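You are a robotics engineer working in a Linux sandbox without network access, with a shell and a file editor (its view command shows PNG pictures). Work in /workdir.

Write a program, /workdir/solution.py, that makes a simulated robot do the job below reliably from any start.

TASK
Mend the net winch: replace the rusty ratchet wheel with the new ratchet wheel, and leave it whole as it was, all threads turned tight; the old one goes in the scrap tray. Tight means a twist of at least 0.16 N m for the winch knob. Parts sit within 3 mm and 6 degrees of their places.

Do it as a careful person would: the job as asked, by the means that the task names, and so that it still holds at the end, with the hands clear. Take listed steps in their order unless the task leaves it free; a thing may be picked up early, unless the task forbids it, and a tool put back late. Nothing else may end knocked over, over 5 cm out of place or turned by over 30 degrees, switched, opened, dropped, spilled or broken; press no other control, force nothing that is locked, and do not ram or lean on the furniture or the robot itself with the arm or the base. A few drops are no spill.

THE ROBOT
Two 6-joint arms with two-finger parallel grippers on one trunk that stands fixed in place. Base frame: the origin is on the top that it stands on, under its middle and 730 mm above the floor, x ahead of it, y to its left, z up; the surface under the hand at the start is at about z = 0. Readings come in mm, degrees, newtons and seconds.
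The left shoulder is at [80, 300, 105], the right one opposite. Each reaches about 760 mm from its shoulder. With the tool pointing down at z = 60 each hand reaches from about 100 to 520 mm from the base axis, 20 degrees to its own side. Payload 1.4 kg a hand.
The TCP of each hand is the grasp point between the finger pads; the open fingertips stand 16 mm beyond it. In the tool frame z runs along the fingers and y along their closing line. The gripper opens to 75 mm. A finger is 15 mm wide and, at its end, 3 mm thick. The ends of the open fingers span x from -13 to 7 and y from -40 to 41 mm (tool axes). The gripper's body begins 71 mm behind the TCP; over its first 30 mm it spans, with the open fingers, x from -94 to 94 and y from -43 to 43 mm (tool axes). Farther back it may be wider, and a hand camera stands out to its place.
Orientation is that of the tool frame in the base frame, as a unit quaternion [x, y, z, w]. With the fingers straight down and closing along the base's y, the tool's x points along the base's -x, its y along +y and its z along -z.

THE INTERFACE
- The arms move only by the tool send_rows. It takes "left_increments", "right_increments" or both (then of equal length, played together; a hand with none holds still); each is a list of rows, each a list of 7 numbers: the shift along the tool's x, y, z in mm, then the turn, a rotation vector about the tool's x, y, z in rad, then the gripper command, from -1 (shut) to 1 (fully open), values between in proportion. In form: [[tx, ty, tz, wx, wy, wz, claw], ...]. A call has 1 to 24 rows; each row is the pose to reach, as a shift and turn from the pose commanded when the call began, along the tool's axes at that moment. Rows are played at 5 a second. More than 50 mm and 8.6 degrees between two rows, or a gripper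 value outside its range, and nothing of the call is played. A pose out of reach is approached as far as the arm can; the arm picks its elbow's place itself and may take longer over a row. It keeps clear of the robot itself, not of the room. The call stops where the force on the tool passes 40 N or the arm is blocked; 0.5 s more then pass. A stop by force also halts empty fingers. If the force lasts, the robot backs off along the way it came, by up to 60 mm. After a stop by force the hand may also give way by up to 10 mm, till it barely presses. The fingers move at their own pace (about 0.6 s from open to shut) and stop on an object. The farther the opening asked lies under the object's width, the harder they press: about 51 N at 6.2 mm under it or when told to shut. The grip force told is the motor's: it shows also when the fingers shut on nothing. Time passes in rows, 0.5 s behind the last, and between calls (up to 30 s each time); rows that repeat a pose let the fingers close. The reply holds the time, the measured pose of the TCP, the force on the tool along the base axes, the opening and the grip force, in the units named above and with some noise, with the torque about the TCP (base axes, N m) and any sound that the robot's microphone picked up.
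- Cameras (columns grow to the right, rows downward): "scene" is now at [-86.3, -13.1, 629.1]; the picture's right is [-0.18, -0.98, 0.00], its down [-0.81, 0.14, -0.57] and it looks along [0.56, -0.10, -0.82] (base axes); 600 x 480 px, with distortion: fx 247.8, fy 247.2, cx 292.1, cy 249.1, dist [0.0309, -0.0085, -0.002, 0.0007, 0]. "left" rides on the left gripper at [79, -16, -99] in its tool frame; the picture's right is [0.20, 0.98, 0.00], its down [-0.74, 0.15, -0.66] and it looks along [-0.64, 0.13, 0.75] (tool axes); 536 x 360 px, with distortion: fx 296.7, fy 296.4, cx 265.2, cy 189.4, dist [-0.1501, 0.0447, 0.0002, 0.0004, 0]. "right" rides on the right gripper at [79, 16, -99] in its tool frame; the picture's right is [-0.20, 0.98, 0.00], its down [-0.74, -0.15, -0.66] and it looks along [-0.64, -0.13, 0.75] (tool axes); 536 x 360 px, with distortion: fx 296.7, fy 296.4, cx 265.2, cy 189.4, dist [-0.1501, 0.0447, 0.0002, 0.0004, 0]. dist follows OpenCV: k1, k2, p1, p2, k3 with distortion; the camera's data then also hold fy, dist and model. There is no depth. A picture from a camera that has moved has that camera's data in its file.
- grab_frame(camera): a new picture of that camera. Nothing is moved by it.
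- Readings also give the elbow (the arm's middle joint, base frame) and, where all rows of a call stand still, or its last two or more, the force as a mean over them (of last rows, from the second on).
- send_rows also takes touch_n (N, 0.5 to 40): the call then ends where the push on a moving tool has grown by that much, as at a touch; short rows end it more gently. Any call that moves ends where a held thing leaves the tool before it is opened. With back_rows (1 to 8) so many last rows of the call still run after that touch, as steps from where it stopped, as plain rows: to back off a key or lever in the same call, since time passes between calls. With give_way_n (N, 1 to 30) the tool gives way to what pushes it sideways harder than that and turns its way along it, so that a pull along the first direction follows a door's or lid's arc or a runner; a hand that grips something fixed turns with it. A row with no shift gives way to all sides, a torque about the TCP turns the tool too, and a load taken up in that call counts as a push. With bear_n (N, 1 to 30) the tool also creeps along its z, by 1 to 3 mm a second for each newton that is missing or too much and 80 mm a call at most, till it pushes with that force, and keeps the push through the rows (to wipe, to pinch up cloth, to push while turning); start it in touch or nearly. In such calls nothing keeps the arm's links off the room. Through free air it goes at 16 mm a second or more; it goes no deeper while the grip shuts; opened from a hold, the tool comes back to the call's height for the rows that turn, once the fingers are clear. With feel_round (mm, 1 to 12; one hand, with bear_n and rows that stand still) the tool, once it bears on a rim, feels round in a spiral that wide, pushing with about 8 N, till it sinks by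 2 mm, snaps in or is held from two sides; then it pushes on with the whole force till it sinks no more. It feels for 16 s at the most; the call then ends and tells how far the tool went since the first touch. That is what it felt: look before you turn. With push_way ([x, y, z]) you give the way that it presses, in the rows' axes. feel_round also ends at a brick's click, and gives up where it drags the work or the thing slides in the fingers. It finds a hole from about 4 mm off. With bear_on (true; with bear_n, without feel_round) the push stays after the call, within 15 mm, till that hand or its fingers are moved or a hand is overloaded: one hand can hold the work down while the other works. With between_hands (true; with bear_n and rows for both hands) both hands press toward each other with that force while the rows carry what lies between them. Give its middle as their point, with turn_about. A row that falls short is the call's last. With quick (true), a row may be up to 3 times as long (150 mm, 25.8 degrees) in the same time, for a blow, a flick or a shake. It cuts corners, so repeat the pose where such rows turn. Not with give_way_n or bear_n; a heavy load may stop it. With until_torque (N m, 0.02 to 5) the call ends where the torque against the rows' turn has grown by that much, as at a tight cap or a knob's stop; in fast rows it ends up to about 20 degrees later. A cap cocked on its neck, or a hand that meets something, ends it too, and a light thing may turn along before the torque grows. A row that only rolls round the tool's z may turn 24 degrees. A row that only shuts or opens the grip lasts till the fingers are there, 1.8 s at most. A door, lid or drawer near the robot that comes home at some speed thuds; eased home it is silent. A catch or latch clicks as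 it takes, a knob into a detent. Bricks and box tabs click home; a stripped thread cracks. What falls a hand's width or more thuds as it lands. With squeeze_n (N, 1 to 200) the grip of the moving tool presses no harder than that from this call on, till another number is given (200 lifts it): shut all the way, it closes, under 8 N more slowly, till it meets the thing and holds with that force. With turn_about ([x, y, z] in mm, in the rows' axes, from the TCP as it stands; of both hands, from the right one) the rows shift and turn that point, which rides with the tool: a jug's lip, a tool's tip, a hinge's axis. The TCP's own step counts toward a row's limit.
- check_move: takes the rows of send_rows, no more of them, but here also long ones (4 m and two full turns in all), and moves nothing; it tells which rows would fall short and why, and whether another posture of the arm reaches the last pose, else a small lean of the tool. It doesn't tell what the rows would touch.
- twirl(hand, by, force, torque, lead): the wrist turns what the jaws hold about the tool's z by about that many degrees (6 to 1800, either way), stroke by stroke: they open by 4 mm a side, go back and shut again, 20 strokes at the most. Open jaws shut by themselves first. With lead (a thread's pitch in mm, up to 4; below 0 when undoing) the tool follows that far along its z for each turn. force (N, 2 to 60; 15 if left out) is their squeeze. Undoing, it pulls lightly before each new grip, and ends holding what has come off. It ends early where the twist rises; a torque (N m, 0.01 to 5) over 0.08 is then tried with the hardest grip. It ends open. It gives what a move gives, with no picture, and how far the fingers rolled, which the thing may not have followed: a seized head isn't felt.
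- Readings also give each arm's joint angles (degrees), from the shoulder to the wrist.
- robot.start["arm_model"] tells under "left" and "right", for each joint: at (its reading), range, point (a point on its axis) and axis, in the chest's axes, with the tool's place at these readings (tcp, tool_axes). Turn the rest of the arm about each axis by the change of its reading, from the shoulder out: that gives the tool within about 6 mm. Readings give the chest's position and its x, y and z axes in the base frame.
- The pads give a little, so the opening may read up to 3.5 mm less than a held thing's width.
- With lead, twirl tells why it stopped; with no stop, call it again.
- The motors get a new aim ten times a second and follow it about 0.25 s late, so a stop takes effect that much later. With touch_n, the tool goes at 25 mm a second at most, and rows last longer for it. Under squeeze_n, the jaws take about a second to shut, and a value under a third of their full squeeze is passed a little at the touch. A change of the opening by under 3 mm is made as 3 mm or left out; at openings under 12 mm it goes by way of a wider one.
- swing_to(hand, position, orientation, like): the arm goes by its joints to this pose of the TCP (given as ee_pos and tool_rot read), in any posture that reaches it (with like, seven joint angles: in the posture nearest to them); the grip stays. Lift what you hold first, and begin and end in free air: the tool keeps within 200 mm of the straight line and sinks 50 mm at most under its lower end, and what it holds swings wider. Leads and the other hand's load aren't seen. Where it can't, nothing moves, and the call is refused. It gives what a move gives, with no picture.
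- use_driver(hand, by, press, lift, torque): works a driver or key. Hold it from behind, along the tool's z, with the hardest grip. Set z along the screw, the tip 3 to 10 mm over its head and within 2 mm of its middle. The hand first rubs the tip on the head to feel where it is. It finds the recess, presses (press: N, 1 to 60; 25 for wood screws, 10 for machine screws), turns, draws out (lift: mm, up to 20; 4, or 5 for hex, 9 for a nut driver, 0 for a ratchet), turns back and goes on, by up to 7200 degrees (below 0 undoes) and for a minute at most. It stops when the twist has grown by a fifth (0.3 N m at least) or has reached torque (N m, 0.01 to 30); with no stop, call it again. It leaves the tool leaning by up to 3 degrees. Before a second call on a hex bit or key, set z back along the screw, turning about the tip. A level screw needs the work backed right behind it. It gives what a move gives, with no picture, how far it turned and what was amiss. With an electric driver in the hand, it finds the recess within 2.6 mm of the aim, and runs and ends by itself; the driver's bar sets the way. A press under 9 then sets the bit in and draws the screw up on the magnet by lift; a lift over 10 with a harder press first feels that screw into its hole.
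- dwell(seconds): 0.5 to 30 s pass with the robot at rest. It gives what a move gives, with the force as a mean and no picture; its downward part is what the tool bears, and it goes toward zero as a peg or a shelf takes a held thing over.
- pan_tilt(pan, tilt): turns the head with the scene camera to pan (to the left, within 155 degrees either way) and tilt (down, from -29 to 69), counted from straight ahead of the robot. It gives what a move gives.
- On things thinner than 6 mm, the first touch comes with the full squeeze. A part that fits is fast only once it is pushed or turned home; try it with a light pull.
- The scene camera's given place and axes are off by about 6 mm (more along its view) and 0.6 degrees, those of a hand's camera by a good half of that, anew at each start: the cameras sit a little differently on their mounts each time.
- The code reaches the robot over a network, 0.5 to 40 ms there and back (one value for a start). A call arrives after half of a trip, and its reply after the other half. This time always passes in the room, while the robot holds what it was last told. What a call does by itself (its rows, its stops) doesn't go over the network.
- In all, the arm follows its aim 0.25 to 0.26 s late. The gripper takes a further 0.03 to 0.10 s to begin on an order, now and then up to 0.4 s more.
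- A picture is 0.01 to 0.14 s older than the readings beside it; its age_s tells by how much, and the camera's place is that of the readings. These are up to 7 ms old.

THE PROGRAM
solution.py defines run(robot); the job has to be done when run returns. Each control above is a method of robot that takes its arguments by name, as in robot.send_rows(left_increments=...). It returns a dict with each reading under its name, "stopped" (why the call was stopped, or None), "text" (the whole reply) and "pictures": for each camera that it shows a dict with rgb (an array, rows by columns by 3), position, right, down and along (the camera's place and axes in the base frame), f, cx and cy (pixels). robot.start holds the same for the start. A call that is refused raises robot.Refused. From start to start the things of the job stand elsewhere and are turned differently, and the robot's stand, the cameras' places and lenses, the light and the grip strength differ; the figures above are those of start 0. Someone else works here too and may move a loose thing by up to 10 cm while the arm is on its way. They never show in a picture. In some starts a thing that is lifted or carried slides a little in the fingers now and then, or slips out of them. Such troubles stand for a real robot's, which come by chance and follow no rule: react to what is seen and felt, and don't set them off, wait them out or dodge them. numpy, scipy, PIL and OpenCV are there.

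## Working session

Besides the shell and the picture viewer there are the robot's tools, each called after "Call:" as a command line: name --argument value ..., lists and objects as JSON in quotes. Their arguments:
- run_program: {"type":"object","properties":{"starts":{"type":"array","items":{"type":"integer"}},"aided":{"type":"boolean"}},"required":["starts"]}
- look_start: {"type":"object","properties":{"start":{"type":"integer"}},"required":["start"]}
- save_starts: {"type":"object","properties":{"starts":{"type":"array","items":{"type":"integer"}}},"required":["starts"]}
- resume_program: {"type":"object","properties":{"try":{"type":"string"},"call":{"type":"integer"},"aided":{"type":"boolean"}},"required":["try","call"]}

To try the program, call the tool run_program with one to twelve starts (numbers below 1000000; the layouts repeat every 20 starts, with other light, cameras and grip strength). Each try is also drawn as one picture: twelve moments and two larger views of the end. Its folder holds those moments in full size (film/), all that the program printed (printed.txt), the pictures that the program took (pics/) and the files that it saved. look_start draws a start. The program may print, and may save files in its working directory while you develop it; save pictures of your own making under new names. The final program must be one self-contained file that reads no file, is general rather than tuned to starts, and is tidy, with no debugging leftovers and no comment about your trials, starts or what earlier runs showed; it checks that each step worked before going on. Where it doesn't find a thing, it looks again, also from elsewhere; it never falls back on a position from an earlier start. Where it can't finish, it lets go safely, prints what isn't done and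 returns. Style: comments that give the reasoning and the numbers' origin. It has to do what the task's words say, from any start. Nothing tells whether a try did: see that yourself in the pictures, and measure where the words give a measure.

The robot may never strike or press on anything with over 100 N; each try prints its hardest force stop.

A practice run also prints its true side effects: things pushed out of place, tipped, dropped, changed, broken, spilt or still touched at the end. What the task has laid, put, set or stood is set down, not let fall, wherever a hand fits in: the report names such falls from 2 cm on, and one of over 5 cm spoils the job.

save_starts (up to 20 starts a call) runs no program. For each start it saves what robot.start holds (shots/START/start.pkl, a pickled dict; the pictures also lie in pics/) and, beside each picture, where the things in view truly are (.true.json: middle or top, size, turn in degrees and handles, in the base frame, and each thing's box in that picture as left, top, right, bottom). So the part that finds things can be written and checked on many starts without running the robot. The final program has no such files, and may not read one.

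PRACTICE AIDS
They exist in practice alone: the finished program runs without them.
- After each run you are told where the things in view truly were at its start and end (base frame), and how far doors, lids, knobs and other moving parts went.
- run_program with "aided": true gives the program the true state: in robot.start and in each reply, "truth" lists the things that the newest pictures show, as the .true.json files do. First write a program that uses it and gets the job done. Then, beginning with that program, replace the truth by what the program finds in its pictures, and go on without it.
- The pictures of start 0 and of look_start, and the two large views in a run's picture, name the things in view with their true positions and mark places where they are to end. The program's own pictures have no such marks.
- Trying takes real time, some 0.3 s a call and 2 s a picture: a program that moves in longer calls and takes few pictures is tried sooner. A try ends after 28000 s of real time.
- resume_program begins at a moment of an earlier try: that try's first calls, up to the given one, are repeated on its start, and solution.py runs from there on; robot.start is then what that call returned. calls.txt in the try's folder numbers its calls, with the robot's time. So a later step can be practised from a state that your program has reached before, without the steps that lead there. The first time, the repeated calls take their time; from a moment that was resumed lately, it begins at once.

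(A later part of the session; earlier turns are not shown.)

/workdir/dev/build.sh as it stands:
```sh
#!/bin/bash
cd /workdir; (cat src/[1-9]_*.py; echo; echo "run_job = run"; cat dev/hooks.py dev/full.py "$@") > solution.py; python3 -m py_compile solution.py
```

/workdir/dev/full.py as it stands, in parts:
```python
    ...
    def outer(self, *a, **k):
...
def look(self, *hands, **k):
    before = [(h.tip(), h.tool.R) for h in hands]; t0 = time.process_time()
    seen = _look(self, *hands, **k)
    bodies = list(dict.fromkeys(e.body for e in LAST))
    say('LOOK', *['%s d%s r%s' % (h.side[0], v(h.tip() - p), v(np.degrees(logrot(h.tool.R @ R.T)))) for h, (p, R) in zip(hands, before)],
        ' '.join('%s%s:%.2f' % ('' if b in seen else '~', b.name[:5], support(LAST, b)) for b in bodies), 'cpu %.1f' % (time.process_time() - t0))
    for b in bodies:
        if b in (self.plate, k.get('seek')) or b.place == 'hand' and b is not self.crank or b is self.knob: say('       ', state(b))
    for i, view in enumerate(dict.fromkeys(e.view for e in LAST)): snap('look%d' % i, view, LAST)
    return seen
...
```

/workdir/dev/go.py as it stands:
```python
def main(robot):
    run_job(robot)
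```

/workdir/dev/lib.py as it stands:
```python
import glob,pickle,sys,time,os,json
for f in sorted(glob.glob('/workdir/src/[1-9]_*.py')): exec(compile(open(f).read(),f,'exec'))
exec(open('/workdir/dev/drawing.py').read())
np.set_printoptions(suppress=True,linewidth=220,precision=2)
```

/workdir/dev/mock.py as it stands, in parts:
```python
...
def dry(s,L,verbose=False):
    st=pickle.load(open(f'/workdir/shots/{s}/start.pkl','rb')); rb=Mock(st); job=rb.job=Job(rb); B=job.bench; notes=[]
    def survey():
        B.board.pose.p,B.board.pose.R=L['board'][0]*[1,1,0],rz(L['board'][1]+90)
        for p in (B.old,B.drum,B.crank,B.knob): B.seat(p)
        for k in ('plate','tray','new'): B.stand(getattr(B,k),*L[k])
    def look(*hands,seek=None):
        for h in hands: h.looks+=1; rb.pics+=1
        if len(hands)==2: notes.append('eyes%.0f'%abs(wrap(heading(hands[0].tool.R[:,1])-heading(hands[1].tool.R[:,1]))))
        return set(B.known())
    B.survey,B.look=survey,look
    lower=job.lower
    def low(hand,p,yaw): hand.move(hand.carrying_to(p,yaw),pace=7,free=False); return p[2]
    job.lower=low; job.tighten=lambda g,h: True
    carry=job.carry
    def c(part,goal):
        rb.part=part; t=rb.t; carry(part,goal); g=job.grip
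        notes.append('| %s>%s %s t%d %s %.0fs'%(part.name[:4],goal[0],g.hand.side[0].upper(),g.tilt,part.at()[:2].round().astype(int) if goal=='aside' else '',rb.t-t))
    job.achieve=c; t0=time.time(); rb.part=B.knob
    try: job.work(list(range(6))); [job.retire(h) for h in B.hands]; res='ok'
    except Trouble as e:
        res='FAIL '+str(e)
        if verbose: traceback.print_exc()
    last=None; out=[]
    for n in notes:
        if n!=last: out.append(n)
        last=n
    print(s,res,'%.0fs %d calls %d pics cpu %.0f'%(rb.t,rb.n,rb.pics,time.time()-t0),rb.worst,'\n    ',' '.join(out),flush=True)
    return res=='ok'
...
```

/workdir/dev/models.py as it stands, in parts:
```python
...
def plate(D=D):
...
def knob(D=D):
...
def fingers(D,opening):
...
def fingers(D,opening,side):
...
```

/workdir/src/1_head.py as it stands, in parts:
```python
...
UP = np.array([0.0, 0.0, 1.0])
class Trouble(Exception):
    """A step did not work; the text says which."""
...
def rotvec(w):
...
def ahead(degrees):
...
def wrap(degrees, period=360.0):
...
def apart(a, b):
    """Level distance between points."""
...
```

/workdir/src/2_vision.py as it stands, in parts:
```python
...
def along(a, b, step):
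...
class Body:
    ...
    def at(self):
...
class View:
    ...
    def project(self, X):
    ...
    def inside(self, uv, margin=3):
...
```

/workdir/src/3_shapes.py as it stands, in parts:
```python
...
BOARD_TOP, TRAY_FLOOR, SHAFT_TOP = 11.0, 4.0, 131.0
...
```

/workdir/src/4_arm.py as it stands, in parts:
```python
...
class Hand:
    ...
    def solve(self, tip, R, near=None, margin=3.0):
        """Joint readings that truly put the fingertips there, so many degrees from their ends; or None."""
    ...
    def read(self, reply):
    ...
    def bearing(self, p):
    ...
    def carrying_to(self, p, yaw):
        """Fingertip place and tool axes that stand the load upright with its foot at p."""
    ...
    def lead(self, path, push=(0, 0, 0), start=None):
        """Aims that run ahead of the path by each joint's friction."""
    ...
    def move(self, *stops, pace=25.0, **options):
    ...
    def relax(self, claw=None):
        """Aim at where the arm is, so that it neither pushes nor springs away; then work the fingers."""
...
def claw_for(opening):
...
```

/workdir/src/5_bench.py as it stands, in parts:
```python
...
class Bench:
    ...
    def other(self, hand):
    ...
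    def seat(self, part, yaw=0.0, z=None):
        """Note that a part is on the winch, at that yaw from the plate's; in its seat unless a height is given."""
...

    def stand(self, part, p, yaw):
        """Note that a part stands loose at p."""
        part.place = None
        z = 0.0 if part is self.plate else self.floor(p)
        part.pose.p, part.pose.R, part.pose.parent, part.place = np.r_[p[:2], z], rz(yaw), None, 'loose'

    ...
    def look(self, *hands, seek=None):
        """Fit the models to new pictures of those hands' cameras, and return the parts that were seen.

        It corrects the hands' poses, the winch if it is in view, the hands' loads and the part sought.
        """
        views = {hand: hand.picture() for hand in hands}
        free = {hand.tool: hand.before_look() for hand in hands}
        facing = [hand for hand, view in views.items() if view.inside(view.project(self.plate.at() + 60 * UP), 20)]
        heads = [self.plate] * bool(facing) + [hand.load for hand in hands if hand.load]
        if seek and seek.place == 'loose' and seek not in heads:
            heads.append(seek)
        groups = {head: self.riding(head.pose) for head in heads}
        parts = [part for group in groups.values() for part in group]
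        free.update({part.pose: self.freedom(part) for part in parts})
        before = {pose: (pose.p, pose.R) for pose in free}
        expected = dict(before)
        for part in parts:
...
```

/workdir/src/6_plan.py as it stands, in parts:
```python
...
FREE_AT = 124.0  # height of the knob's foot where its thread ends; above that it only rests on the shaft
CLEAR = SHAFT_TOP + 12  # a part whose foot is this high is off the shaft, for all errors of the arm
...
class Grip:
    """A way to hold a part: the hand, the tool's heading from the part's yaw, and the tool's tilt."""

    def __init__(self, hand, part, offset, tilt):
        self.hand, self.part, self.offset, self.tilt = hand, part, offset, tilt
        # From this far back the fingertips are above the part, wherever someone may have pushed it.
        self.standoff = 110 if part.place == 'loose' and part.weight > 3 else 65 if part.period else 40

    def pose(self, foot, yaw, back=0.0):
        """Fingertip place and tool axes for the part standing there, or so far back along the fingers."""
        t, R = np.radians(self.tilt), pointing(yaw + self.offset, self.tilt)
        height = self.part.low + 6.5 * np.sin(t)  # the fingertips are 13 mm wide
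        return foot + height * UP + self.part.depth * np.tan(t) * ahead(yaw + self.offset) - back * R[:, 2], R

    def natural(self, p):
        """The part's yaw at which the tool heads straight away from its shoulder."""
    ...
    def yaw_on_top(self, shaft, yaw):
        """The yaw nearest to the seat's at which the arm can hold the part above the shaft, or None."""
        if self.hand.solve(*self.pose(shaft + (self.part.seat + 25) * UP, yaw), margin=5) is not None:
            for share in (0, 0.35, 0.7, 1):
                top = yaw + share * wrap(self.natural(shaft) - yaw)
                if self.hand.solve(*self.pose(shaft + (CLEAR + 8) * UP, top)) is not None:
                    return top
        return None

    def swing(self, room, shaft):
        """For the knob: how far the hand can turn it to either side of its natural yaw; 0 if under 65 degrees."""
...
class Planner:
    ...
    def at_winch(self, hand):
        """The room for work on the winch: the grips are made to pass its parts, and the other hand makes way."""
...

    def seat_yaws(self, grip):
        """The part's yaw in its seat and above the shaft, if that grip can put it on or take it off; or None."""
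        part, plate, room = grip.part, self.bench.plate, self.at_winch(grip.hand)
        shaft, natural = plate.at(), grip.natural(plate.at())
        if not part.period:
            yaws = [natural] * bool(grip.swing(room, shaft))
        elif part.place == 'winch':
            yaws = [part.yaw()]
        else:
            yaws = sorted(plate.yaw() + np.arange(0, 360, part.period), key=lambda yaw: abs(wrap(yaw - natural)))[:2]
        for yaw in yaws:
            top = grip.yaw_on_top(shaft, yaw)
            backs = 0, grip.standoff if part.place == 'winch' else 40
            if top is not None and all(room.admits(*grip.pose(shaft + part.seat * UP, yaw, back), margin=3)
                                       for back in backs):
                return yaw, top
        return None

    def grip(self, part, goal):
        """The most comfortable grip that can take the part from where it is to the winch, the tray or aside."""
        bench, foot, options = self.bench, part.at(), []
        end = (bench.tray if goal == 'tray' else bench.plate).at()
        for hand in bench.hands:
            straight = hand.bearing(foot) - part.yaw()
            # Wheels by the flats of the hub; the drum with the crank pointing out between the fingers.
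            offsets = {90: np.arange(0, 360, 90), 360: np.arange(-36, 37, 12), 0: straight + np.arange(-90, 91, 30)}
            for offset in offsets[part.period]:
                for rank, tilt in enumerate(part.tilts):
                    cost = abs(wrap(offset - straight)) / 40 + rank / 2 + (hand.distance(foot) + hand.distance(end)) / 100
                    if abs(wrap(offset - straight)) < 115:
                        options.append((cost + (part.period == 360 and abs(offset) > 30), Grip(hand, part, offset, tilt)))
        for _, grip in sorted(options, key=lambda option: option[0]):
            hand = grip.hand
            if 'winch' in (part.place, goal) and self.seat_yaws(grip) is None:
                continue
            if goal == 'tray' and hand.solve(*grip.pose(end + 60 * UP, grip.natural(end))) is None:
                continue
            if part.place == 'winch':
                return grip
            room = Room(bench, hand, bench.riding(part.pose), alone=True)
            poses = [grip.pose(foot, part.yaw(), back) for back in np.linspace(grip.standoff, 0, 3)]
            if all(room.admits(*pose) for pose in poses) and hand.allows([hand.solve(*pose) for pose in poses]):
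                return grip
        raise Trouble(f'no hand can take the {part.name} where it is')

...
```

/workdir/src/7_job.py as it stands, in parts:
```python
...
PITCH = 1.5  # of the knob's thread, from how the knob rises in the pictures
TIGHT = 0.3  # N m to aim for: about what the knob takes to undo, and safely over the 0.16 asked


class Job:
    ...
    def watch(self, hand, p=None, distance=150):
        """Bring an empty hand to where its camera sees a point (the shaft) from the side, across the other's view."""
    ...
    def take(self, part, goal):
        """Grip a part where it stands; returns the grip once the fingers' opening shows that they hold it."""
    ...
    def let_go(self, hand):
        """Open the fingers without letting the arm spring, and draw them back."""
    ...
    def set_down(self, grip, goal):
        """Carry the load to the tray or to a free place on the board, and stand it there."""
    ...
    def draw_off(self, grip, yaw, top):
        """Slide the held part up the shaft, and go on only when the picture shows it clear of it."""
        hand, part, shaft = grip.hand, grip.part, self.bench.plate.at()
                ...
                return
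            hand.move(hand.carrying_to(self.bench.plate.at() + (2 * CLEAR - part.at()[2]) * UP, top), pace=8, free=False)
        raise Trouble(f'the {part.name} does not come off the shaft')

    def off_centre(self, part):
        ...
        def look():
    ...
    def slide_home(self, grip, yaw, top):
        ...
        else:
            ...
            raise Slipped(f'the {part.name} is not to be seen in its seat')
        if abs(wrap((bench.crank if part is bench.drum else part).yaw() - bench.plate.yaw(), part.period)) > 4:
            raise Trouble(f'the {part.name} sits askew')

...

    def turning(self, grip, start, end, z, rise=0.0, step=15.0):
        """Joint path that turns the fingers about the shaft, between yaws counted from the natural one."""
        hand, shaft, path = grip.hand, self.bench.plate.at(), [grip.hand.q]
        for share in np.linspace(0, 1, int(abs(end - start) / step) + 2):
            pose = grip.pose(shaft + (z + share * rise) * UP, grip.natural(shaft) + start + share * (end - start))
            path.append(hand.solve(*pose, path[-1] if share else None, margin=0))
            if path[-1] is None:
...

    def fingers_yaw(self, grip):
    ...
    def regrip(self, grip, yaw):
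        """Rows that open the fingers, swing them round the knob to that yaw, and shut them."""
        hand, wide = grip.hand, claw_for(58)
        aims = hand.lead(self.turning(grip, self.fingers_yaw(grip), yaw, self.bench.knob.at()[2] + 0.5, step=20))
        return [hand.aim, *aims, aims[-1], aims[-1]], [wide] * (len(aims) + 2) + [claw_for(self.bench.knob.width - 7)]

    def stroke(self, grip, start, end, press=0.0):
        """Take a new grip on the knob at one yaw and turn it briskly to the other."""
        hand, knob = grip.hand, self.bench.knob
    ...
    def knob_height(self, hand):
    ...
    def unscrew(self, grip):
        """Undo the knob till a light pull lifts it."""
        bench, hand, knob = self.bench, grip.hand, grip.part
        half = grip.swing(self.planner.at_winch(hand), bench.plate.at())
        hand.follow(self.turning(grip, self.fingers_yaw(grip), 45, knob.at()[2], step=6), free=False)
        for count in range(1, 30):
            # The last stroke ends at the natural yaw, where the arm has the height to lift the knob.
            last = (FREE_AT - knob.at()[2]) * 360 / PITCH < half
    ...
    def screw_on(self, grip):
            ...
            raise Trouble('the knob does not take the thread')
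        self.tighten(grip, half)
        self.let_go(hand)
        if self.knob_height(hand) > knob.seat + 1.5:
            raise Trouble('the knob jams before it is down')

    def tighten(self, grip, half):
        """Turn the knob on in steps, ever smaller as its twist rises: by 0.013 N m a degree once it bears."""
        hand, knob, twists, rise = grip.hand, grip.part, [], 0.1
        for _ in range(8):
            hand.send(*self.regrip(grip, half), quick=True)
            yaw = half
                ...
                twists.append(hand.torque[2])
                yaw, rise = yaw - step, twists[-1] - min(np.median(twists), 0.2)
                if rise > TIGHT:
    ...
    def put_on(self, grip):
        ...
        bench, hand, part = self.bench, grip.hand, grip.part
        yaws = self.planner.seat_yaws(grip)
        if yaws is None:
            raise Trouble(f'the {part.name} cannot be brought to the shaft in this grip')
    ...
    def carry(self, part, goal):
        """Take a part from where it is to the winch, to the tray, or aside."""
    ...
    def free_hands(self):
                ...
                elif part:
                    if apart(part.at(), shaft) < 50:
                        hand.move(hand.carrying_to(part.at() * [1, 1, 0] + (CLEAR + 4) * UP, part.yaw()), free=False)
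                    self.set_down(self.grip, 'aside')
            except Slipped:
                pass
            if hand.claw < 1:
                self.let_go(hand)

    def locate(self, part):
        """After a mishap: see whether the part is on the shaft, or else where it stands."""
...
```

```bash
cd /workdir && python3 - <<'EOF'
import re
def sub(path, old, new):
    s = open(path).read()
    assert s.count(old) == 1, (path, s.count(old), old)
    open(path, 'w').write(s.replace(old, new))
J, P, B, A = 'src/7_job.py', 'src/6_plan.py', 'src/5_bench.py', 'src/4_arm.py'

# --- headroom in the choice of grips
sub(P, '''    """A way to hold a part: the hand, the tool's heading from the part's yaw, and the tool's tilt."""

    def __init__(self, hand, part, offset, tilt):
        self.hand, self.part, self.offset, self.tilt = hand, part, offset, tilt
''', '''    """A way to hold a part: the hand, the tool's heading from the part's yaw, the tool's tilt, and the
    height that the arm must have to spare above the shaft, in case the part slides down in the fingers."""

    def __init__(self, hand, part, offset, tilt, spare=6.0):
        self.hand, self.part, self.offset, self.tilt, self.spare = hand, part, offset, tilt, spare
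''')
sub(P, "shaft + (CLEAR + 8) * UP, top)) is not None:", "shaft + (CLEAR + self.spare) * UP, top)) is not None:")
sub(P, '''                    if abs(wrap(offset - straight)) < 115:
                        options.append((cost + (part.period == 360 and abs(offset) > 30), Grip(hand, part, offset, tilt)))
''', '''                    cost += part.period == 360 and abs(offset) > 30
                    if abs(wrap(offset - straight)) < 115:
                        options.append((cost, Grip(hand, part, offset, tilt, spare=20)))
                        options.append((cost + 1.5, Grip(hand, part, offset, tilt)))
''')
sub(J, '''        yaws = self.planner.seat_yaws(grip)
        if yaws is None:''', '''        yaws = self.planner.seat_yaws(grip) or self.planner.seat_yaws(Grip(hand, part, grip.offset, grip.tilt))
        if yaws is None:''')

# --- a lift that makes do with the reach there is
sub(J, '''            hand.move(hand.carrying_to(self.bench.plate.at() + (2 * CLEAR - part.at()[2]) * UP, top), pace=8, free=False)
        raise Trouble(f'the {part.name} does not come off the shaft')
''', '''            self.raise_load(hand, CLEAR + 4)
        raise Trouble(f'the {part.name} does not come off the shaft')

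    def raise_load(self, hand, z):
        """Lift the load upright to that height; at the end of the arm's reach, leaning the tool outward gains more."""
        p = np.r_[hand.load.at()[:2], z]
        tip, R = hand.carrying_to(p, hand.load.yaw())
        for lean in (0, 4, 8, 12):
            turn = rotvec(np.radians(lean) * np.cross(ahead(hand.bearing(p)), UP))
            pose = p + turn @ (tip - p) + hand.load.radius * np.sin(np.radians(lean)) * UP, turn @ R
            if hand.solve(*pose, hand.q, margin=1) is not None:
                return hand.move(pose, pace=8, free=False)
        raise Trouble(f'the {hand.side} hand cannot lift the {hand.load.name} any higher')
''')

# --- knob: return swing high over the crank, steepest tool, crank check
sub(J, '''    def turning(self, grip, start, end, z, rise=0.0, step=15.0):
        """Joint path that turns the fingers about the shaft, between yaws counted from the natural one."""
        hand, shaft, path = grip.hand, self.bench.plate.at(), [grip.hand.q]
        for share in np.linspace(0, 1, int(abs(end - start) / step) + 2):
            pose = grip.pose(shaft + (z + share * rise) * UP, grip.natural(shaft) + start + share * (end - start))
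''', '''    def turning(self, grip, start, end, z, rise=0.0, step=15.0, hop=0.0):
        """Joint path that turns the fingers about the shaft, between yaws counted from the natural one."""
        hand, shaft, path = grip.hand, self.bench.plate.at(), [grip.hand.q]
        for share in np.linspace(0, 1, int(abs(end - start) / step) + 2):
            height = z + share * rise + hop * min(1, 5 * share, 5 * (1 - share))
            pose = grip.pose(shaft + height * UP, grip.natural(shaft) + start + share * (end - start))
''')
sub(J, '''        """Rows that open the fingers, swing them round the knob to that yaw, and shut them."""
        hand, wide = grip.hand, claw_for(58)
        aims = hand.lead(self.turning(grip, self.fingers_yaw(grip), yaw, self.bench.knob.at()[2] + 0.5, step=20))
''', '''        """Rows that open the fingers, swing them round the knob to that yaw, and shut them.

        The soft arm strays in a brisk swing, so the fingers go high and wide, lest they drag the crank along.
        """
        hand, wide, z = grip.hand, claw_for(62), self.bench.knob.at()[2] + 0.5
        aims = hand.lead(self.turning(grip, self.fingers_yaw(grip), yaw, z, step=20, hop=max(FREE_AT - z, 0)))
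''')
sub(J, '''        half = grip.swing(self.planner.at_winch(hand), bench.plate.at())
        z = self.knob_height(hand)
        for count in range(1, 30):
''', '''        z, shaft, room = self.knob_height(hand), bench.plate.at(), self.planner.at_winch(hand)
        # The steeper the tool, the smaller the circle that the wrist has to go.
        steep = (Grip(hand, knob, grip.offset, tilt) for tilt in knob.tilts)
        tilt, grip = grip.tilt, next((other for other in steep if other.swing(room, shaft)), grip)
        if grip.tilt != tilt:
            hand.relax(claw=claw_for(62))
            hand.move(grip.pose(knob.at(), grip.natural(shaft) + self.fingers_yaw(grip)), pace=12)
            z = self.knob_height(hand)
        half = max(grip.swing(room, shaft), 50)
        for count in range(1, 30):
''')
sub(J, '''        self.tighten(grip, half)
        self.let_go(hand)
        if self.knob_height(hand) > knob.seat + 1.5:
            raise Trouble('the knob jams before it is down')
''', '''        if abs(bench.askew(bench.crank)) > ASKEW:
            self.let_go(hand)
            self.square_up()
            return self.carry(knob, 'winch')
        self.tighten(grip, half)
        self.let_go(hand)
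        self.watch(hand)
        if self.knob_height(hand) > knob.seat + 1.5:
            raise Trouble('the knob jams before it is down')

    def square_up(self):
        """Turn the drum, and with it the crank and the wheel, back in line with the plate."""
        bench, drum = self.bench, self.bench.drum
        for _ in range(4):
            grip = self.take(drum, 'winch')
            yaw = drum.yaw() - bench.askew(bench.crank)
            grip.hand.move(grip.pose(drum.at(), yaw), pace=4, free=False)
            self.let_go(grip.hand)
            bench.seat(drum, yaw - bench.plate.yaw())
            if bench.crank in bench.look(grip.hand) and abs(bench.askew(bench.crank)) < ASKEW - 1:
                return
        raise Trouble('the crank stays askew')
''')
sub(J, '''        if abs(wrap((bench.crank if part is bench.drum else part).yaw() - bench.plate.yaw(), part.period)) > 4:
''', '''        if abs(bench.askew(bench.crank if part is bench.drum else part)) > ASKEW:
''')
sub(J, '''safely over the 0.16 asked
''', '''safely over the 0.16 asked
ASKEW = 3.5  # the 6 degrees allowed, less what a picture may be wrong by
''')
sub(J, "twists[-1] - min(np.median(twists), 0.2)", "twists[-1] - min(np.percentile(twists, 25), 0.2)")
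sub(B, '''    def stand(self, part, p, yaw):''', '''    def askew(self, part):
        """Degrees by which a part on the winch is turned from how it belongs."""
        return wrap(part.yaw() - self.plate.yaw(), part.period)

    def stand(self, part, p, yaw):''')
sub(B, '''        facing = [hand for hand, view in views.items() if view.inside(view.project(self.plate.at() + 60 * UP), 20)]
''', '''        marks = self.plate.at() + np.outer([60, 100 if self.drum.place == 'winch' else 60], UP)
        facing = [hand for hand, view in views.items() if view.inside(view.project(marks), 20).any()]
''')

# --- letting go safely whatever happens
sub(J, '''                    if apart(part.at(), shaft) < 50:
                        hand.move(hand.carrying_to(part.at() * [1, 1, 0] + (CLEAR + 4) * UP, part.yaw()), free=False)
                    self.set_down(self.grip, 'aside')
            except Slipped:
                pass
''', '''                    if apart(part.at(), shaft) < 50 and part.at()[2] < CLEAR - 4:
                        self.raise_load(hand, CLEAR)
                    self.set_down(self.grip, 'aside')
            except Slipped:
                pass
            except Trouble:
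                self.sink(hand)
''')
sub(J, '''    def locate(self, part):''', '''    def sink(self, hand):
        """The last resort with a load: away from the shaft, then straight down till it bears on something."""
        part, shaft = hand.load, self.bench.plate.at()
        try:
            if part and apart(part.at(), shaft) < 90 and part.at()[2] > SHAFT_TOP:
                hand.move((hand.tip() - 130 * ahead(hand.bearing(shaft)), hand.tool.R), pace=12, free=False)
            while part and part.at()[2] > 0:
                z = part.at()[2]
                hand.move((hand.tip() - 15 * UP, hand.tool.R), pace=8, free=False)
                if part.at()[2] > z - 7:
                    break
        except Trouble as trouble:
            print(f'The {part.name} cannot be set down properly: {trouble}')

    def locate(self, part):''')
EOF
sed -i "s/or b is self.knob: say/or b is self.knob or b is self.crank and self.drum.place == 'winch' and self.new.place == 'winch': say/" dev/full.py
grep -n "self.crank" dev/full.py; python3 dev/mock.py 2>&1 | cut -c1-260
```

```text
51:        if b in (self.plate, k.get('seek')) or b.place == 'hand' and b is not self.crank or b is self.knob or b is self.crank and self.drum.place == 'winch' and self.new.place == 'winch': say('       ', state(b))
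Traceback (most recent call last):
  File "/workdir/dev/mock.py", line 74, in <module>
    for s in map(int,sys.argv[1:] or range(20)): dry(s,layout(s),len(sys.argv)>1)
                                                 ~~~^^^^^^^^^^^^^^^^^^^^^^^^^^^^^
  File "/workdir/dev/mock.py", line 63, in dry
    try: job.work(list(range(6))); [job.retire(h) for h in B.hands]; res='ok'
         ~~~~~~~~^^^^^^^^^^^^^^^^
  File "/workdir/src/7_job.py", line 518, in work
    to_do.pop(0)
    ~~~~~~~~~^^^
IndexError: pop from empty list
```

```bash
cd /workdir && python3 - <<'EOF'
def sub(path, old, new):
    s = open(path).read()
    assert s.count(old) == 1, (path, s.count(old), old)
    open(path, 'w').write(s.replace(old, new))
J='src/7_job.py'
sub(J, '''            return self.carry(knob, 'winch')
        self.tighten(grip, half)
        self.let_go(hand)
        self.watch(hand)
        if self.knob_height(hand) > knob.seat + 1.5:
''', '''            grip = self.take(knob, 'winch')
        self.tighten(grip)
        self.let_go(grip.hand)
        self.watch(grip.hand)
        if self.knob_height(grip.hand) > knob.seat + 1.5:
''')
sub(J, '''    def tighten(self, grip, half):''', '''    def tighten(self, grip):''')
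sub(J, '''        hand, knob, twists, rise = grip.hand, grip.part, [], 0.1
''', '''        hand, knob, twists, rise = grip.hand, grip.part, [], 0.1
        half = self.planner.stroke(grip)
''')
sub(J, "half = max(grip.swing(room, shaft), 50)", "half = self.planner.stroke(grip)")
sub(J, "half = grip.swing(self.planner.at_winch(hand), bench.plate.at())", "half = self.planner.stroke(grip)")
sub(J, '''        bench, hand, knob = self.bench, grip.hand, grip.part
        half = self.planner.stroke(grip)
        hand.follow''', '''        hand, knob, half = grip.hand, grip.part, self.planner.stroke(grip)
        hand.follow''')
sub('src/6_plan.py', '''    def seat_yaws(self, grip):''', '''    def stroke(self, grip):
        """Half the turn of a stroke on the knob; a grip that just had its 65 degrees surely has 55."""
        return max(grip.swing(self.at_winch(grip.hand), self.bench.plate.at()), 55)

    def seat_yaws(self, grip):''')
sub('dev/mock.py', 'range(6)', 'range(7)')
sub('dev/mock.py', 'lambda g,h: True', 'lambda g: True')
EOF
python3 dev/mock.py 2>&1 | cut -c1-260
```

```text
0 ok 294s 128 calls 48 pics cpu 3 (8.9, 46, 'left', 'drum', 'carry>set_do>low>move>follow>') 
     | knob>a R t12 [ 399 -219] 100s | drum>a L t36 [432 162] 19s | rust>t L t27  17s eyes136 | new >w R t27  26s eyes124 | drum>w L t36  27s eyes104 | knob>w R t12  98s
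1 ok 289s 125 calls 47 pics cpu 3 (9.0, 34, 'right', 'knob', 'carry>set_do>low>move>follow>') 
     | knob>a R t12 [ 408 -265] 98s | drum>a L t36 [388  35] 18s | rust>t L t27  16s eyes138 | new >w R t27  26s eyes119 | drum>w L t36  26s eyes101 | knob>w R t12  96s
2 ok 268s 107 calls 48 pics cpu 3 (9.0, 25, 'left', 'knob', 'carry>set_do>low>move>follow>') 
     | knob>a L t12 [217  39] 91s | drum>a L t36 [437 199] 14s | rust>t L t27  17s eyes68 | new >w R t27  27s eyes131 | drum>w L t36  27s eyes93 | knob>w L t12  89s
3 ok 270s 107 calls 48 pics cpu 3 (7.4, 26, 'left', 'knob', 'c>carry>set_do>let_go>relax>') 
     | knob>a L t12 [458  68] 92s | drum>a L t36 [442 169] 14s | rust>t L t27  16s eyes58 | new >w R t27  29s eyes125 | drum>w L t36  26s eyes97 | knob>w L t12  89s
4 ok 281s 126 calls 48 pics cpu 3 (4.6, 78, 'left', 'drum', 'work>c>carry>move>follow>') 
     | knob>a L t12 [452 133] 99s | drum>a L t36 [430 253] 14s | rust>t L t27  15s eyes85 | new >w R t27  26s eyes80 | drum>w L t36  26s eyes99 | knob>w L t12  95s
5 ok 271s 107 calls 48 pics cpu 3 (9.0, 25, 'left', 'knob', 'carry>set_do>low>move>follow>') 
     | knob>a L t12 [413  82] 92s | drum>a L t36 [431 203] 15s | rust>t L t27  16s eyes126 | new >w R t27  27s eyes79 | drum>w L t36  26s eyes107 | knob>w L t12  91s
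6 ok 276s 114 calls 51 pics cpu 3 (7.3, 38, 'left', 'drum', 'carry>set_do>low>move>follow>') 
     | knob>a L t18 [218   1] 99s | drum>a L t36 [438 141] 14s | rust>t L t27  15s eyes84 | new >w R t27  25s eyes117 | drum>w L t36  25s eyes91 | knob>w L t18  94s
7 ok 285s 126 calls 48 pics cpu 3 (6.7, 36, 'left', 'knob', 'c>carry>set_do>let_go>relax>') 
     | knob>a L t12 [438  48] 99s | drum>a L t36 [426 170] 14s | rust>t L t27  17s eyes126 | new >w R t27  29s eyes117 | drum>w L t36  27s eyes107 | knob>w L t12  95s
8 ok 286s 116 calls 51 pics cpu 3 (8.8, 40, 'left', 'drum', 'carry>set_do>low>move>follow>') 
     | knob>a R t24 [ 398 -215] 99s | drum>a L t36 [438 145] 20s | rust>t L t27  15s eyes91 | new >w R t27  24s eyes129 | drum>w L t36  26s eyes87 | knob>w R t24  95s
9 ok 289s 125 calls 47 pics cpu 3 (4.4, 78, 'left', 'drum', 'work>c>carry>move>follow>') 
     | knob>a R t12 [ 398 -205] 98s | drum>a L t36 [418 -45] 18s | rust>t L t27  16s eyes134 | new >w R t27  25s eyes116 | drum>w L t36  27s eyes113 | knob>w R t12  96s
10 ok 284s 128 calls 49 pics cpu 3 (3.7, 36, 'left', 'knob', 'c>carry>set_do>let_go>relax>') 
     | knob>a L t12 [450  20] 99s | drum>a L t36 [428 140] 15s | rust>t L t27  16s eyes128 | new >w R t27  27s eyes134 | drum>w L t36  26s eyes105 | knob>w L t18  97s
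11 ok 278s 113 calls 51 pics cpu 3 (4.0, 28, 'left', 'knob', 'c>carry>set_do>let_go>relax>') 
     | knob>a L t18 [216   6] 96s | drum>a L t36 [445 131] 14s | rust>t L t27  15s eyes130 | new >w R t27  28s eyes123 | drum>w L t36  26s eyes97 | knob>w L t18  95s
12 ok 296s 128 calls 48 pics cpu 3 (9.0, 35, 'right', 'knob', 'carry>set_do>low>move>follow>') 
     | knob>a R t12 [ 367 -130] 100s | drum>a L t36 [387  50] 19s | rust>t L t27  17s eyes121 | new >w R t27  26s eyes117 | drum>w L t36  26s eyes122 | knob>w R t12  98s
13 ok 282s 126 calls 48 pics cpu 3 (9.0, 35, 'left', 'knob', 'carry>set_do>low>move>follow>') 
     | knob>a L t12 [216  -3] 99s | drum>a L t36 [439 173] 14s | rust>t L t27  16s eyes67 | new >w R t27  28s eyes91 | drum>w L t36  25s eyes93 | knob>w L t12  96s
14 ok 287s 122 calls 46 pics cpu 3 (5.5, 84, 'right', 'drum', 'put_on>slide_>let_go>move>follow>') 
     | knob>a R t12 [ 411 -309] 99s | drum>a R t36 [439 -69] 17s | rust>t R t27  15s eyes96 | new >w R t27  24s eyes65 eyes66 | drum>w R t36  27s eyes97 | knob>w R t12  97s
15 ok 287s 125 calls 47 pics cpu 3 (9.0, 34, 'right', 'knob', 'carry>set_do>low>move>follow>') 
     | knob>a R t12 [ 402 -345] 98s | drum>a L t36 [389  35] 18s | rust>t L t33  16s eyes55 | new >w R t27  25s eyes123 | drum>w L t36  24s eyes91 | knob>w R t12  96s
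16 ok 278s 109 calls 48 pics cpu 3 (8.9, 36, 'left', 'drum', 'carry>set_do>low>move>follow>') 
     | knob>a R t12 [ 405 -179] 92s | drum>a L t36 [441 140] 19s | rust>t L t27  15s eyes134 | new >w R t27  25s eyes127 | drum>w L t36  26s eyes105 | knob>w R t12  92s
17 ok 280s 126 calls 48 pics cpu 3 (8.9, 44, 'left', 'drum', 'carry>set_do>low>move>follow>') 
     | knob>a L t12 [451 102] 99s | drum>a L t36 [437 222] 15s | rust>t L t27  15s eyes128 | new >w R t27  26s eyes123 | drum>w L t36  27s eyes95 | knob>w L t12  95s
18 ok 280s 114 calls 51 pics cpu 3 (6.3, 72, 'left', 'drum', 'work>c>carry>move>follow>') 
     | knob>a L t18 [210  28] 99s | drum>a L t36 [441 193] 16s | rust>t L t27  16s eyes75 | new >w R t27  26s eyes118 | drum>w L t30  26s eyes85 | knob>w L t18  94s
19 ok 288s 116 calls 51 pics cpu 3 (6.2, 73, 'left', 'drum', 'work>c>carry>move>follow>') 
     | knob>a R t18 [ 398 -223] 99s | drum>a L t36 [438 137] 20s | rust>t L t27  15s eyes88 | new >w R t27  26s eyes130 | drum>w L t30  26s eyes86 | knob>w R t18  95s
```

```bash
cd /workdir && dev/build.sh dev/go.py
```

```text
(no output)
```

Call:
run_program --starts '[5,6,7,8,10,11,12,13,14,15,18,19]' --aided true

```text
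start 5: the program ran to its end; ended at 378 s after 246 calls; force stops 0; side effects: none; picture: runs/018_start5/film.png
truly, at the start (base frame, mm): winch plate middle [299.0, -9.0, 71.0], turned -37.0 degrees; new ratchet wheel middle [292.0, -187.0, 21.0], turned 18.0 degrees; strap drum middle [283.0, 3.0, 77.0], turned -37.0 degrees; winch crank middle [311.0, -18.0, 117.0], turned -37.0 degrees; winch knob middle [283.0, 3.0, 122.0], turned -37.0 degrees; rusty ratchet wheel middle [283.0, 3.0, 45.0], turned -37.0 degrees; winch scrap top [279.0, 204.0, 15.0], turned -89.0 degrees; scrap tray middle [279.0, 204.0, 25.0], turned -89.0 degrees; blue lead middle [383.0, 520.0, 3.0]; winch repair board middle [335.0, -39.0, 5.0], turned -89.0 degrees; blue plug middle [213.0, 504.0, 7.0], turned 90.0 degrees; yellow lead middle [383.0, 580.0, 3.0]; blue plug middle [213.0, 536.0, 7.0], turned 90.0 degrees; yellow plug middle [213.0, 564.0, 7.0], turned 90.0 degrees; winch leaflet middle [622.0, 11.0, 133.0], turned -87.0 degrees; red lead middle [383.0, 640.0, 3.0]
truly, at the end (base frame, mm): winch plate middle [299.0, -9.0, 71.0], turned -37.0 degrees; new ratchet wheel middle [284.0, 3.0, 45.0], turned 53.0 degrees; strap drum middle [284.0, 3.0, 77.0], turned -39.0 degrees; winch crank middle [311.0, -19.0, 117.0], turned -39.0 degrees; winch knob middle [283.0, 3.0, 122.0], turned 100.0 degrees; rusty ratchet wheel middle [284.0, 201.0, 25.0], turned -26.0 degrees; winch scrap top [279.0, 205.0, 15.0], turned -89.0 degrees; blue plug middle [213.0, 504.0, 7.0], turned 90.0 degrees; blue lead middle [383.0, 520.0, 3.0]; scrap tray middle [279.0, 205.0, 25.0], turned -89.0 degrees; yellow lead middle [383.0, 580.0, 3.0]; red lead middle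 [383.0, 640.0, 3.0]; winch repair board middle [335.0, -39.0, 5.0], turned -89.0 degrees
[232 364s]       . tighten l tip (275.2 8.4 122.4) aim-q (0.5 1.2 -1.0 0.4 -1.0 -1.8) F (-3 5 -1) T (0.10 0.04 0.32) o 34.4 
[233 365s]       . tighten l tip (275.2 8.3 122.4) aim-q (0.5 1.1 -0.8 0.3 -0.9 -2.1) F (-4 6 -4) T (-0.14 -0.34 0.31) o 34.4 
[234 366s]       . tighten l tip (275.3 8.5 122.2) aim-q (0.5 1.1 0.8 0.3 -0.9 -1.9) F (-1 0 6) T (0.00 -0.18 0.35) o 34.4 
[235 367s]       . tighten l tip (275.4 8.5 122.1) aim-q (0.5 1.2 0.7 0.5 -1.0 -2.3) F (-0 0 6) T (0.03 -0.02 0.37) o 34.4 
[236 368s]       . tighten l tip (275.3 8.1 122.1) aim-q (0.5 1.2 0.6 0.6 -1.0 -2.5) F (0 -1 6) T (0.03 -0.01 0.39) o 34.4 
[236 368s]      let_go left
[237 370s]       . relax l tip (276.3 8.9 122.6) aim-q (0.1 0.1 -0.3 0.0 -0.1 -0.0) F (-2 2 -2) T (-0.06 -0.06 0.02) o 74.4 
[238 371s]       . move l tip (279.7 14.3 153.1) aim-q (-0.2 1.2 -0.8 0.6 -0.1 -0.3) F (-4 5 -4) T (-0.02 -0.03 0.07) o 74.4 
[238 371s]      watch left
[238 371s]       travel left (185.9 127.2 150.0) .
[240 373s]        . travel l tip (184.5 129.3 154.4) aim-q (0.1 -0.3 0.9 -1.4 1.2 1.3) F (1 -2 2) T (0.03 0.07 -0.08) o 74.4 
[241 373s]      LOOK l d(-2.5 -2.4 0.7) r(-0.3 0.1 -0.7) winch:0.59 new w:0.47 drum:0.78 crank:0.49 knob:0.52 cpu 0.1
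[241 373s]              winch (275.0 6.4 0.0)/-37.2/0.0 T-est (8.1 -3.3 -0.0)/0/0
[241 373s]              crank (275.4 6.2 95.4)/-38.2/0.0 T-est (8.1 -3.6 0.4)/-1/0
[241 373s]              knob (275.1 6.5 115.1)/-37.2/0.0 T-est (7.9 -3.5 -0.1)/137/0
[241 373s]  locate rusty wheel
[241 373s]   retire right
[241 373s]   watch left (274.6 204.4 14.8) 90
[241 373s]    travel left (192.4 241.1 150.0) .
[243 375s]     . travel l tip (191.8 243.2 152.0) aim-q (0.1 0.2 0.7 0.4 0.5 1.1) F (1 -2 3) T (-0.07 -0.01 -0.07) o 74.4 
[244 375s]   LOOK l d(1.2 -1.8 1.2) r(-0.5 -0.3 -0.0) winch:0.61 new w:0.46 drum:0.76 crank:0.49 knob:0.49 rusty:0.40 cpu 0.4
[244 375s]           winch (275.0 6.5 0.0)/-37.2/0.0 T-est (8.1 -3.4 -0.0)/0/0
[244 375s]           crank (275.2 6.4 95.3)/-38.5/0.1 T-est (8.4 -3.6 0.5)/-1/0
[244 375s]           knob (275.0 6.4 114.5)/-37.2/0.0 T-est (8.0 -3.4 0.5)/137/0
[244 375s]           rusty (275.3 204.0 14.8)/-3.9/0.0 T-est (8.7 -3.0 -0.2)/-22/0
[244 375s]  free_hands
[244 375s]  retire left
[244 375s]   travel left (277.6 401.4 160.0) .
[246 378s]    . travel l tip (278.0 402.9 154.9) aim-q (0.0 0.6 -1.2 0.7 0.4 0.8) F (-3 -2 -3) T (0.02 -0.05 -0.04) o 74.4 
[246 378s]  retire right
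The winch is mended.
real time 1033 s, cpu 16 s, calls 246

start 6: the program ran to its end; ended at 376 s after 247 calls; force stops 0; side effects: none; picture: runs/018_start6/film.png
truly, at the start (base frame, mm): winch plate middle [366.0, -12.0, 71.0], turned -51.0 degrees; new ratchet wheel middle [240.0, -183.0, 21.0], turned -108.0 degrees; strap drum middle [353.0, 4.0, 77.0], turned -51.0 degrees; winch crank middle [375.0, -23.0, 117.0], turned -51.0 degrees; winch knob middle [353.0, 4.0, 122.0], turned -51.0 degrees; rusty ratchet wheel middle [353.0, 4.0, 45.0], turned -51.0 degrees; winch scrap top [286.0, 226.0, 15.0], turned -90.0 degrees; scrap tray middle [286.0, 226.0, 25.0], turned -90.0 degrees; blue lead middle [383.0, 520.0, 3.0]; blue plug middle [213.0, 504.0, 7.0], turned 90.0 degrees; winch repair board middle [338.0, -19.0, 5.0], turned -90.0 degrees; yellow lead middle [383.0, 580.0, 3.0]; blue plug middle [213.0, 536.0, 7.0], turned 90.0 degrees; yellow plug middle [213.0, 564.0, 7.0], turned 90.0 degrees; winch leaflet middle [624.0, -10.0, 133.0], turned -88.0 degrees; red lead middle [383.0, 640.0, 3.0]
truly, at the end (base frame, mm): winch plate middle [365.0, -12.0, 71.0], turned -51.0 degrees; new ratchet wheel middle [353.0, 4.0, 45.0], turned -141.0 degrees; strap drum middle [353.0, 4.0, 77.0], turned -52.0 degrees; winch crank middle [375.0, -24.0, 117.0], turned -51.0 degrees; winch knob middle [353.0, 4.0, 122.0], turned -1.0 degrees; rusty ratchet wheel middle [297.0, 225.0, 25.0], turned -17.0 degrees; winch scrap top [286.0, 226.0, 15.0], turned -90.0 degrees; blue plug middle [213.0, 504.0, 7.0], turned 90.0 degrees; blue plug middle [213.0, 536.0, 7.0], turned 90.0 degrees; scrap tray middle [286.0, 226.0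, 25.0], turned -90.0 degrees; blue lead middle [383.0, 520.0, 3.0]; yellow lead middle [383.0, 580.0, 3.0]; red lead middle [383.0, 640.0, 3.0]; winch repair board middle [338.0, -18.0, 5.0], turned -90.0 degrees
 -1.6 1.1 2.8) F (-3 -4 -4) T (0.09 0.20 0.35) o 33.8 
[233 362s]       . tighten r tip (361.0 -4.1 122.1) aim-q (-0.1 0.7 -0.7 -1.6 1.1 2.6) F (-4 -4 -3) T (0.15 0.24 0.34) o 33.8 
[234 363s]       . tighten r tip (360.7 -4.1 122.0) aim-q (-0.1 0.8 -1.0 -1.4 1.1 2.8) F (-4 -5 -4) T (0.16 0.15 0.35) o 33.8 
[235 364s]       . tighten r tip (360.7 -4.2 122.0) aim-q (-0.2 0.7 -0.8 -1.5 1.5 4.4) F (-4 -4 -3) T (0.05 0.11 0.75) o 33.8 
[235 364s]      let_go right
[236 365s]       . relax r tip (359.4 -3.1 122.5) aim-q (0.1 -0.3 0.2 -0.2 0.1 0.5) F (2 2 1) T (0.00 0.03 0.08) o 74.5 
[237 366s]       . move r tip (352.9 -9.2 170.0) aim-q (0.4 1.5 -1.4 1.3 0.2 0.4) F (-6 -5 -4) T (0.02 0.00 0.04) o 74.5 
[237 366s]      watch right
[237 366s]       travel right (256.1 -107.2 150.0) .
[239 368s]        . travel r tip (255.3 -109.9 152.0) aim-q (1.0 -0.9 1.4 -1.7 1.1 0.2) F (2 2 3) T (-0.01 0.11 -0.05) o 74.5 
[240 368s]      LOOK r d(-0.2 -0.7 -0.4) r(-0.1 -0.1 -0.2) winch:0.61 new w:0.44 drum:0.73 crank:0.46 knob:0.57 cpu 0.1
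[240 368s]              winch (363.2 -2.1 0.0)/-51.6/0.0 T-est (-10.6 5.7 -0.0)/1/0
[240 368s]              crank (363.5 -2.0 95.4)/-51.6/0.1 T-est (-10.3 5.4 0.4)/1/0
[240 368s]              knob (363.1 -2.0 115.3)/-51.6/0.0 T-est (-10.1 6.0 -0.3)/51/0
[240 368s]  locate rusty wheel
[240 368s]   retire right
[240 368s]    travel right (277.5 -401.3 160.0) .
[242 371s]     . travel r tip (278.1 -399.9 158.4) aim-q (-0.3 0.5 -0.9 0.5 -0.7 -0.6) F (-2 2 -4) T (-0.10 -0.02 -0.04) o 74.5 
[242 371s]   watch left (310.3 221.6 15.0) 90
[242 371s]    travel left (224.4 248.5 150.0) .
[244 373s]     . travel l tip (224.0 243.4 152.0) aim-q (-0.7 -0.4 1.0 -1.0 0.2 -0.3) F (1 1 2) T (0.02 0.09 -0.03) o 74.5 
[245 373s]   LOOK l d(0.8 -1.9 1.2) r(-0.5 -0.2 -0.1) winch:0.65 new w:0.48 drum:0.72 crank:0.52 knob:0.50 rusty:0.36 cpu 0.4
[245 373s]           winch (363.2 -2.0 0.0)/-51.6/0.0 T-est (-10.6 5.7 -0.0)/1/0
[245 373s]           crank (363.3 -2.0 95.3)/-52.2/0.0 T-est (-9.7 5.7 0.5)/1/0
[245 373s]           knob (363.1 -2.0 114.7)/-51.6/0.0 T-est (-10.1 6.0 0.3)/51/0
[245 373s]           rusty (311.2 220.6 15.0)/3.8/0.0 T-est (-14.2 4.4 -0.4)/-21/0
[245 373s]  free_hands
[245 373s]  retire left
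[245 373s]   travel left (277.5 401.5 160.0) .
[247 376s]    . travel l tip (277.3 403.8 157.5) aim-q (-0.4 0.0 -0.8 0.9 -0.4 -0.5) F (-1 -2 -3) T (0.05 -0.06 0.06) o 74.5 
[247 376s]  retire right
The winch is mended.
real time 1017 s, cpu 17 s, calls 247

start 7: the program ran to its end; ended at 397 s after 280 calls; force stops 0; side effects: none; picture: runs/018_start7/film.png
truly, at the start (base frame, mm): winch plate middle [280.0, 29.0, 71.0], turned -83.0 degrees; new ratchet wheel middle [262.0, -177.0, 21.0], turned 100.0 degrees; strap drum middle [278.0, 49.0, 77.0], turned -83.0 degrees; winch crank middle [282.0, 14.0, 117.0], turned -83.0 degrees; winch knob middle [278.0, 49.0, 122.0], turned -83.0 degrees; rusty ratchet wheel middle [278.0, 49.0, 45.0], turned -83.0 degrees; winch scrap top [280.0, 244.0, 15.0], turned -94.0 degrees; scrap tray middle [280.0, 244.0, 25.0], turned -94.0 degrees; blue lead middle [383.0, 520.0, 3.0]; blue plug middle [213.0, 504.0, 7.0], turned 90.0 degrees; yellow lead middle [383.0, 580.0, 3.0]; blue plug middle [213.0, 536.0, 7.0], turned 90.0 degrees; winch repair board middle [314.0, -3.0, 5.0], turned -94.0 degrees; yellow plug middle [213.0, 564.0, 7.0], turned 90.0 degrees; winch leaflet middle [611.0, -25.0, 133.0], turned -94.0 degrees; red lead middle [383.0, 640.0, 3.0]
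truly, at the end (base frame, mm): winch plate middle [280.0, 29.0, 71.0], turned -83.0 degrees; new ratchet wheel middle [278.0, 49.0, 45.0], turned -173.0 degrees; strap drum middle [278.0, 49.0, 77.0], turned -84.0 degrees; winch crank middle [282.0, 13.0, 117.0], turned -84.0 degrees; winch knob middle [278.0, 49.0, 122.0], turned 173.0 degrees; rusty ratchet wheel middle [287.0, 244.0, 25.0], turned -13.0 degrees; winch scrap top [280.0, 244.0, 15.0], turned -94.0 degrees; blue plug middle [213.0, 504.0, 7.0], turned 90.0 degrees; scrap tray middle [280.0, 244.0, 25.0], turned -94.0 degrees; blue lead middle [383.0, 520.0, 3.0]; yellow lead middle [383.0, 580.0, 3.0]; red lead middle [383.0, 640.0, 3.0]; winch repair board middle [314.0, -3.0, 5.0], turned -94.0 degrees
ip (290.8 52.8 122.3) aim-q (0.3 -0.9 1.1 -1.5 -0.2 -2.2) F (2 -3 4) T (0.30 -0.04 0.27) o 34.1 
[267 386s]       . tighten l tip (290.8 52.8 122.3) aim-q (0.3 -0.8 1.0 -1.4 -0.3 -2.1) F (4 -5 4) T (0.37 -0.05 0.30) o 34.1 
[268 386s]       . tighten l tip (291.0 53.1 122.3) aim-q (0.4 -0.6 0.8 -1.2 -0.4 -2.5) F (3 -4 4) T (0.28 -0.01 0.31) o 34.1 
[269 387s]       . tighten l tip (291.2 53.0 121.9) aim-q (0.4 0.7 0.9 -1.3 -0.4 -2.5) F (2 -2 7) T (0.25 -0.12 0.34) o 34.1 
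[270 388s]       . tighten l tip (291.1 52.9 121.8) aim-q (0.5 0.6 1.0 -1.4 -0.3 -2.6) F (1 -2 6) T (0.16 -0.07 0.40) o 34.1 
[270 388s]      let_go left
[271 390s]       . relax l tip (291.3 53.3 122.1) aim-q (0.0 0.1 -0.3 0.3 -0.0 -0.1) F (-0 0 0) T (0.05 -0.02 0.00) o 74.6 
[272 391s]       . move l tip (282.1 57.7 182.0) aim-q (0.6 0.7 -0.9 1.2 0.6 0.4) F (-3 3 -3) T (-0.08 0.01 -0.07) o 74.6 
[272 391s]      watch left
[272 391s]       travel left (189.9 162.2 150.0) .
[274 393s]        . travel l tip (186.4 163.2 150.1) aim-q (0.0 0.2 0.4 -0.8 -0.6 -1.3) F (1 -0 2) T (0.05 0.01 0.07) o 74.6 
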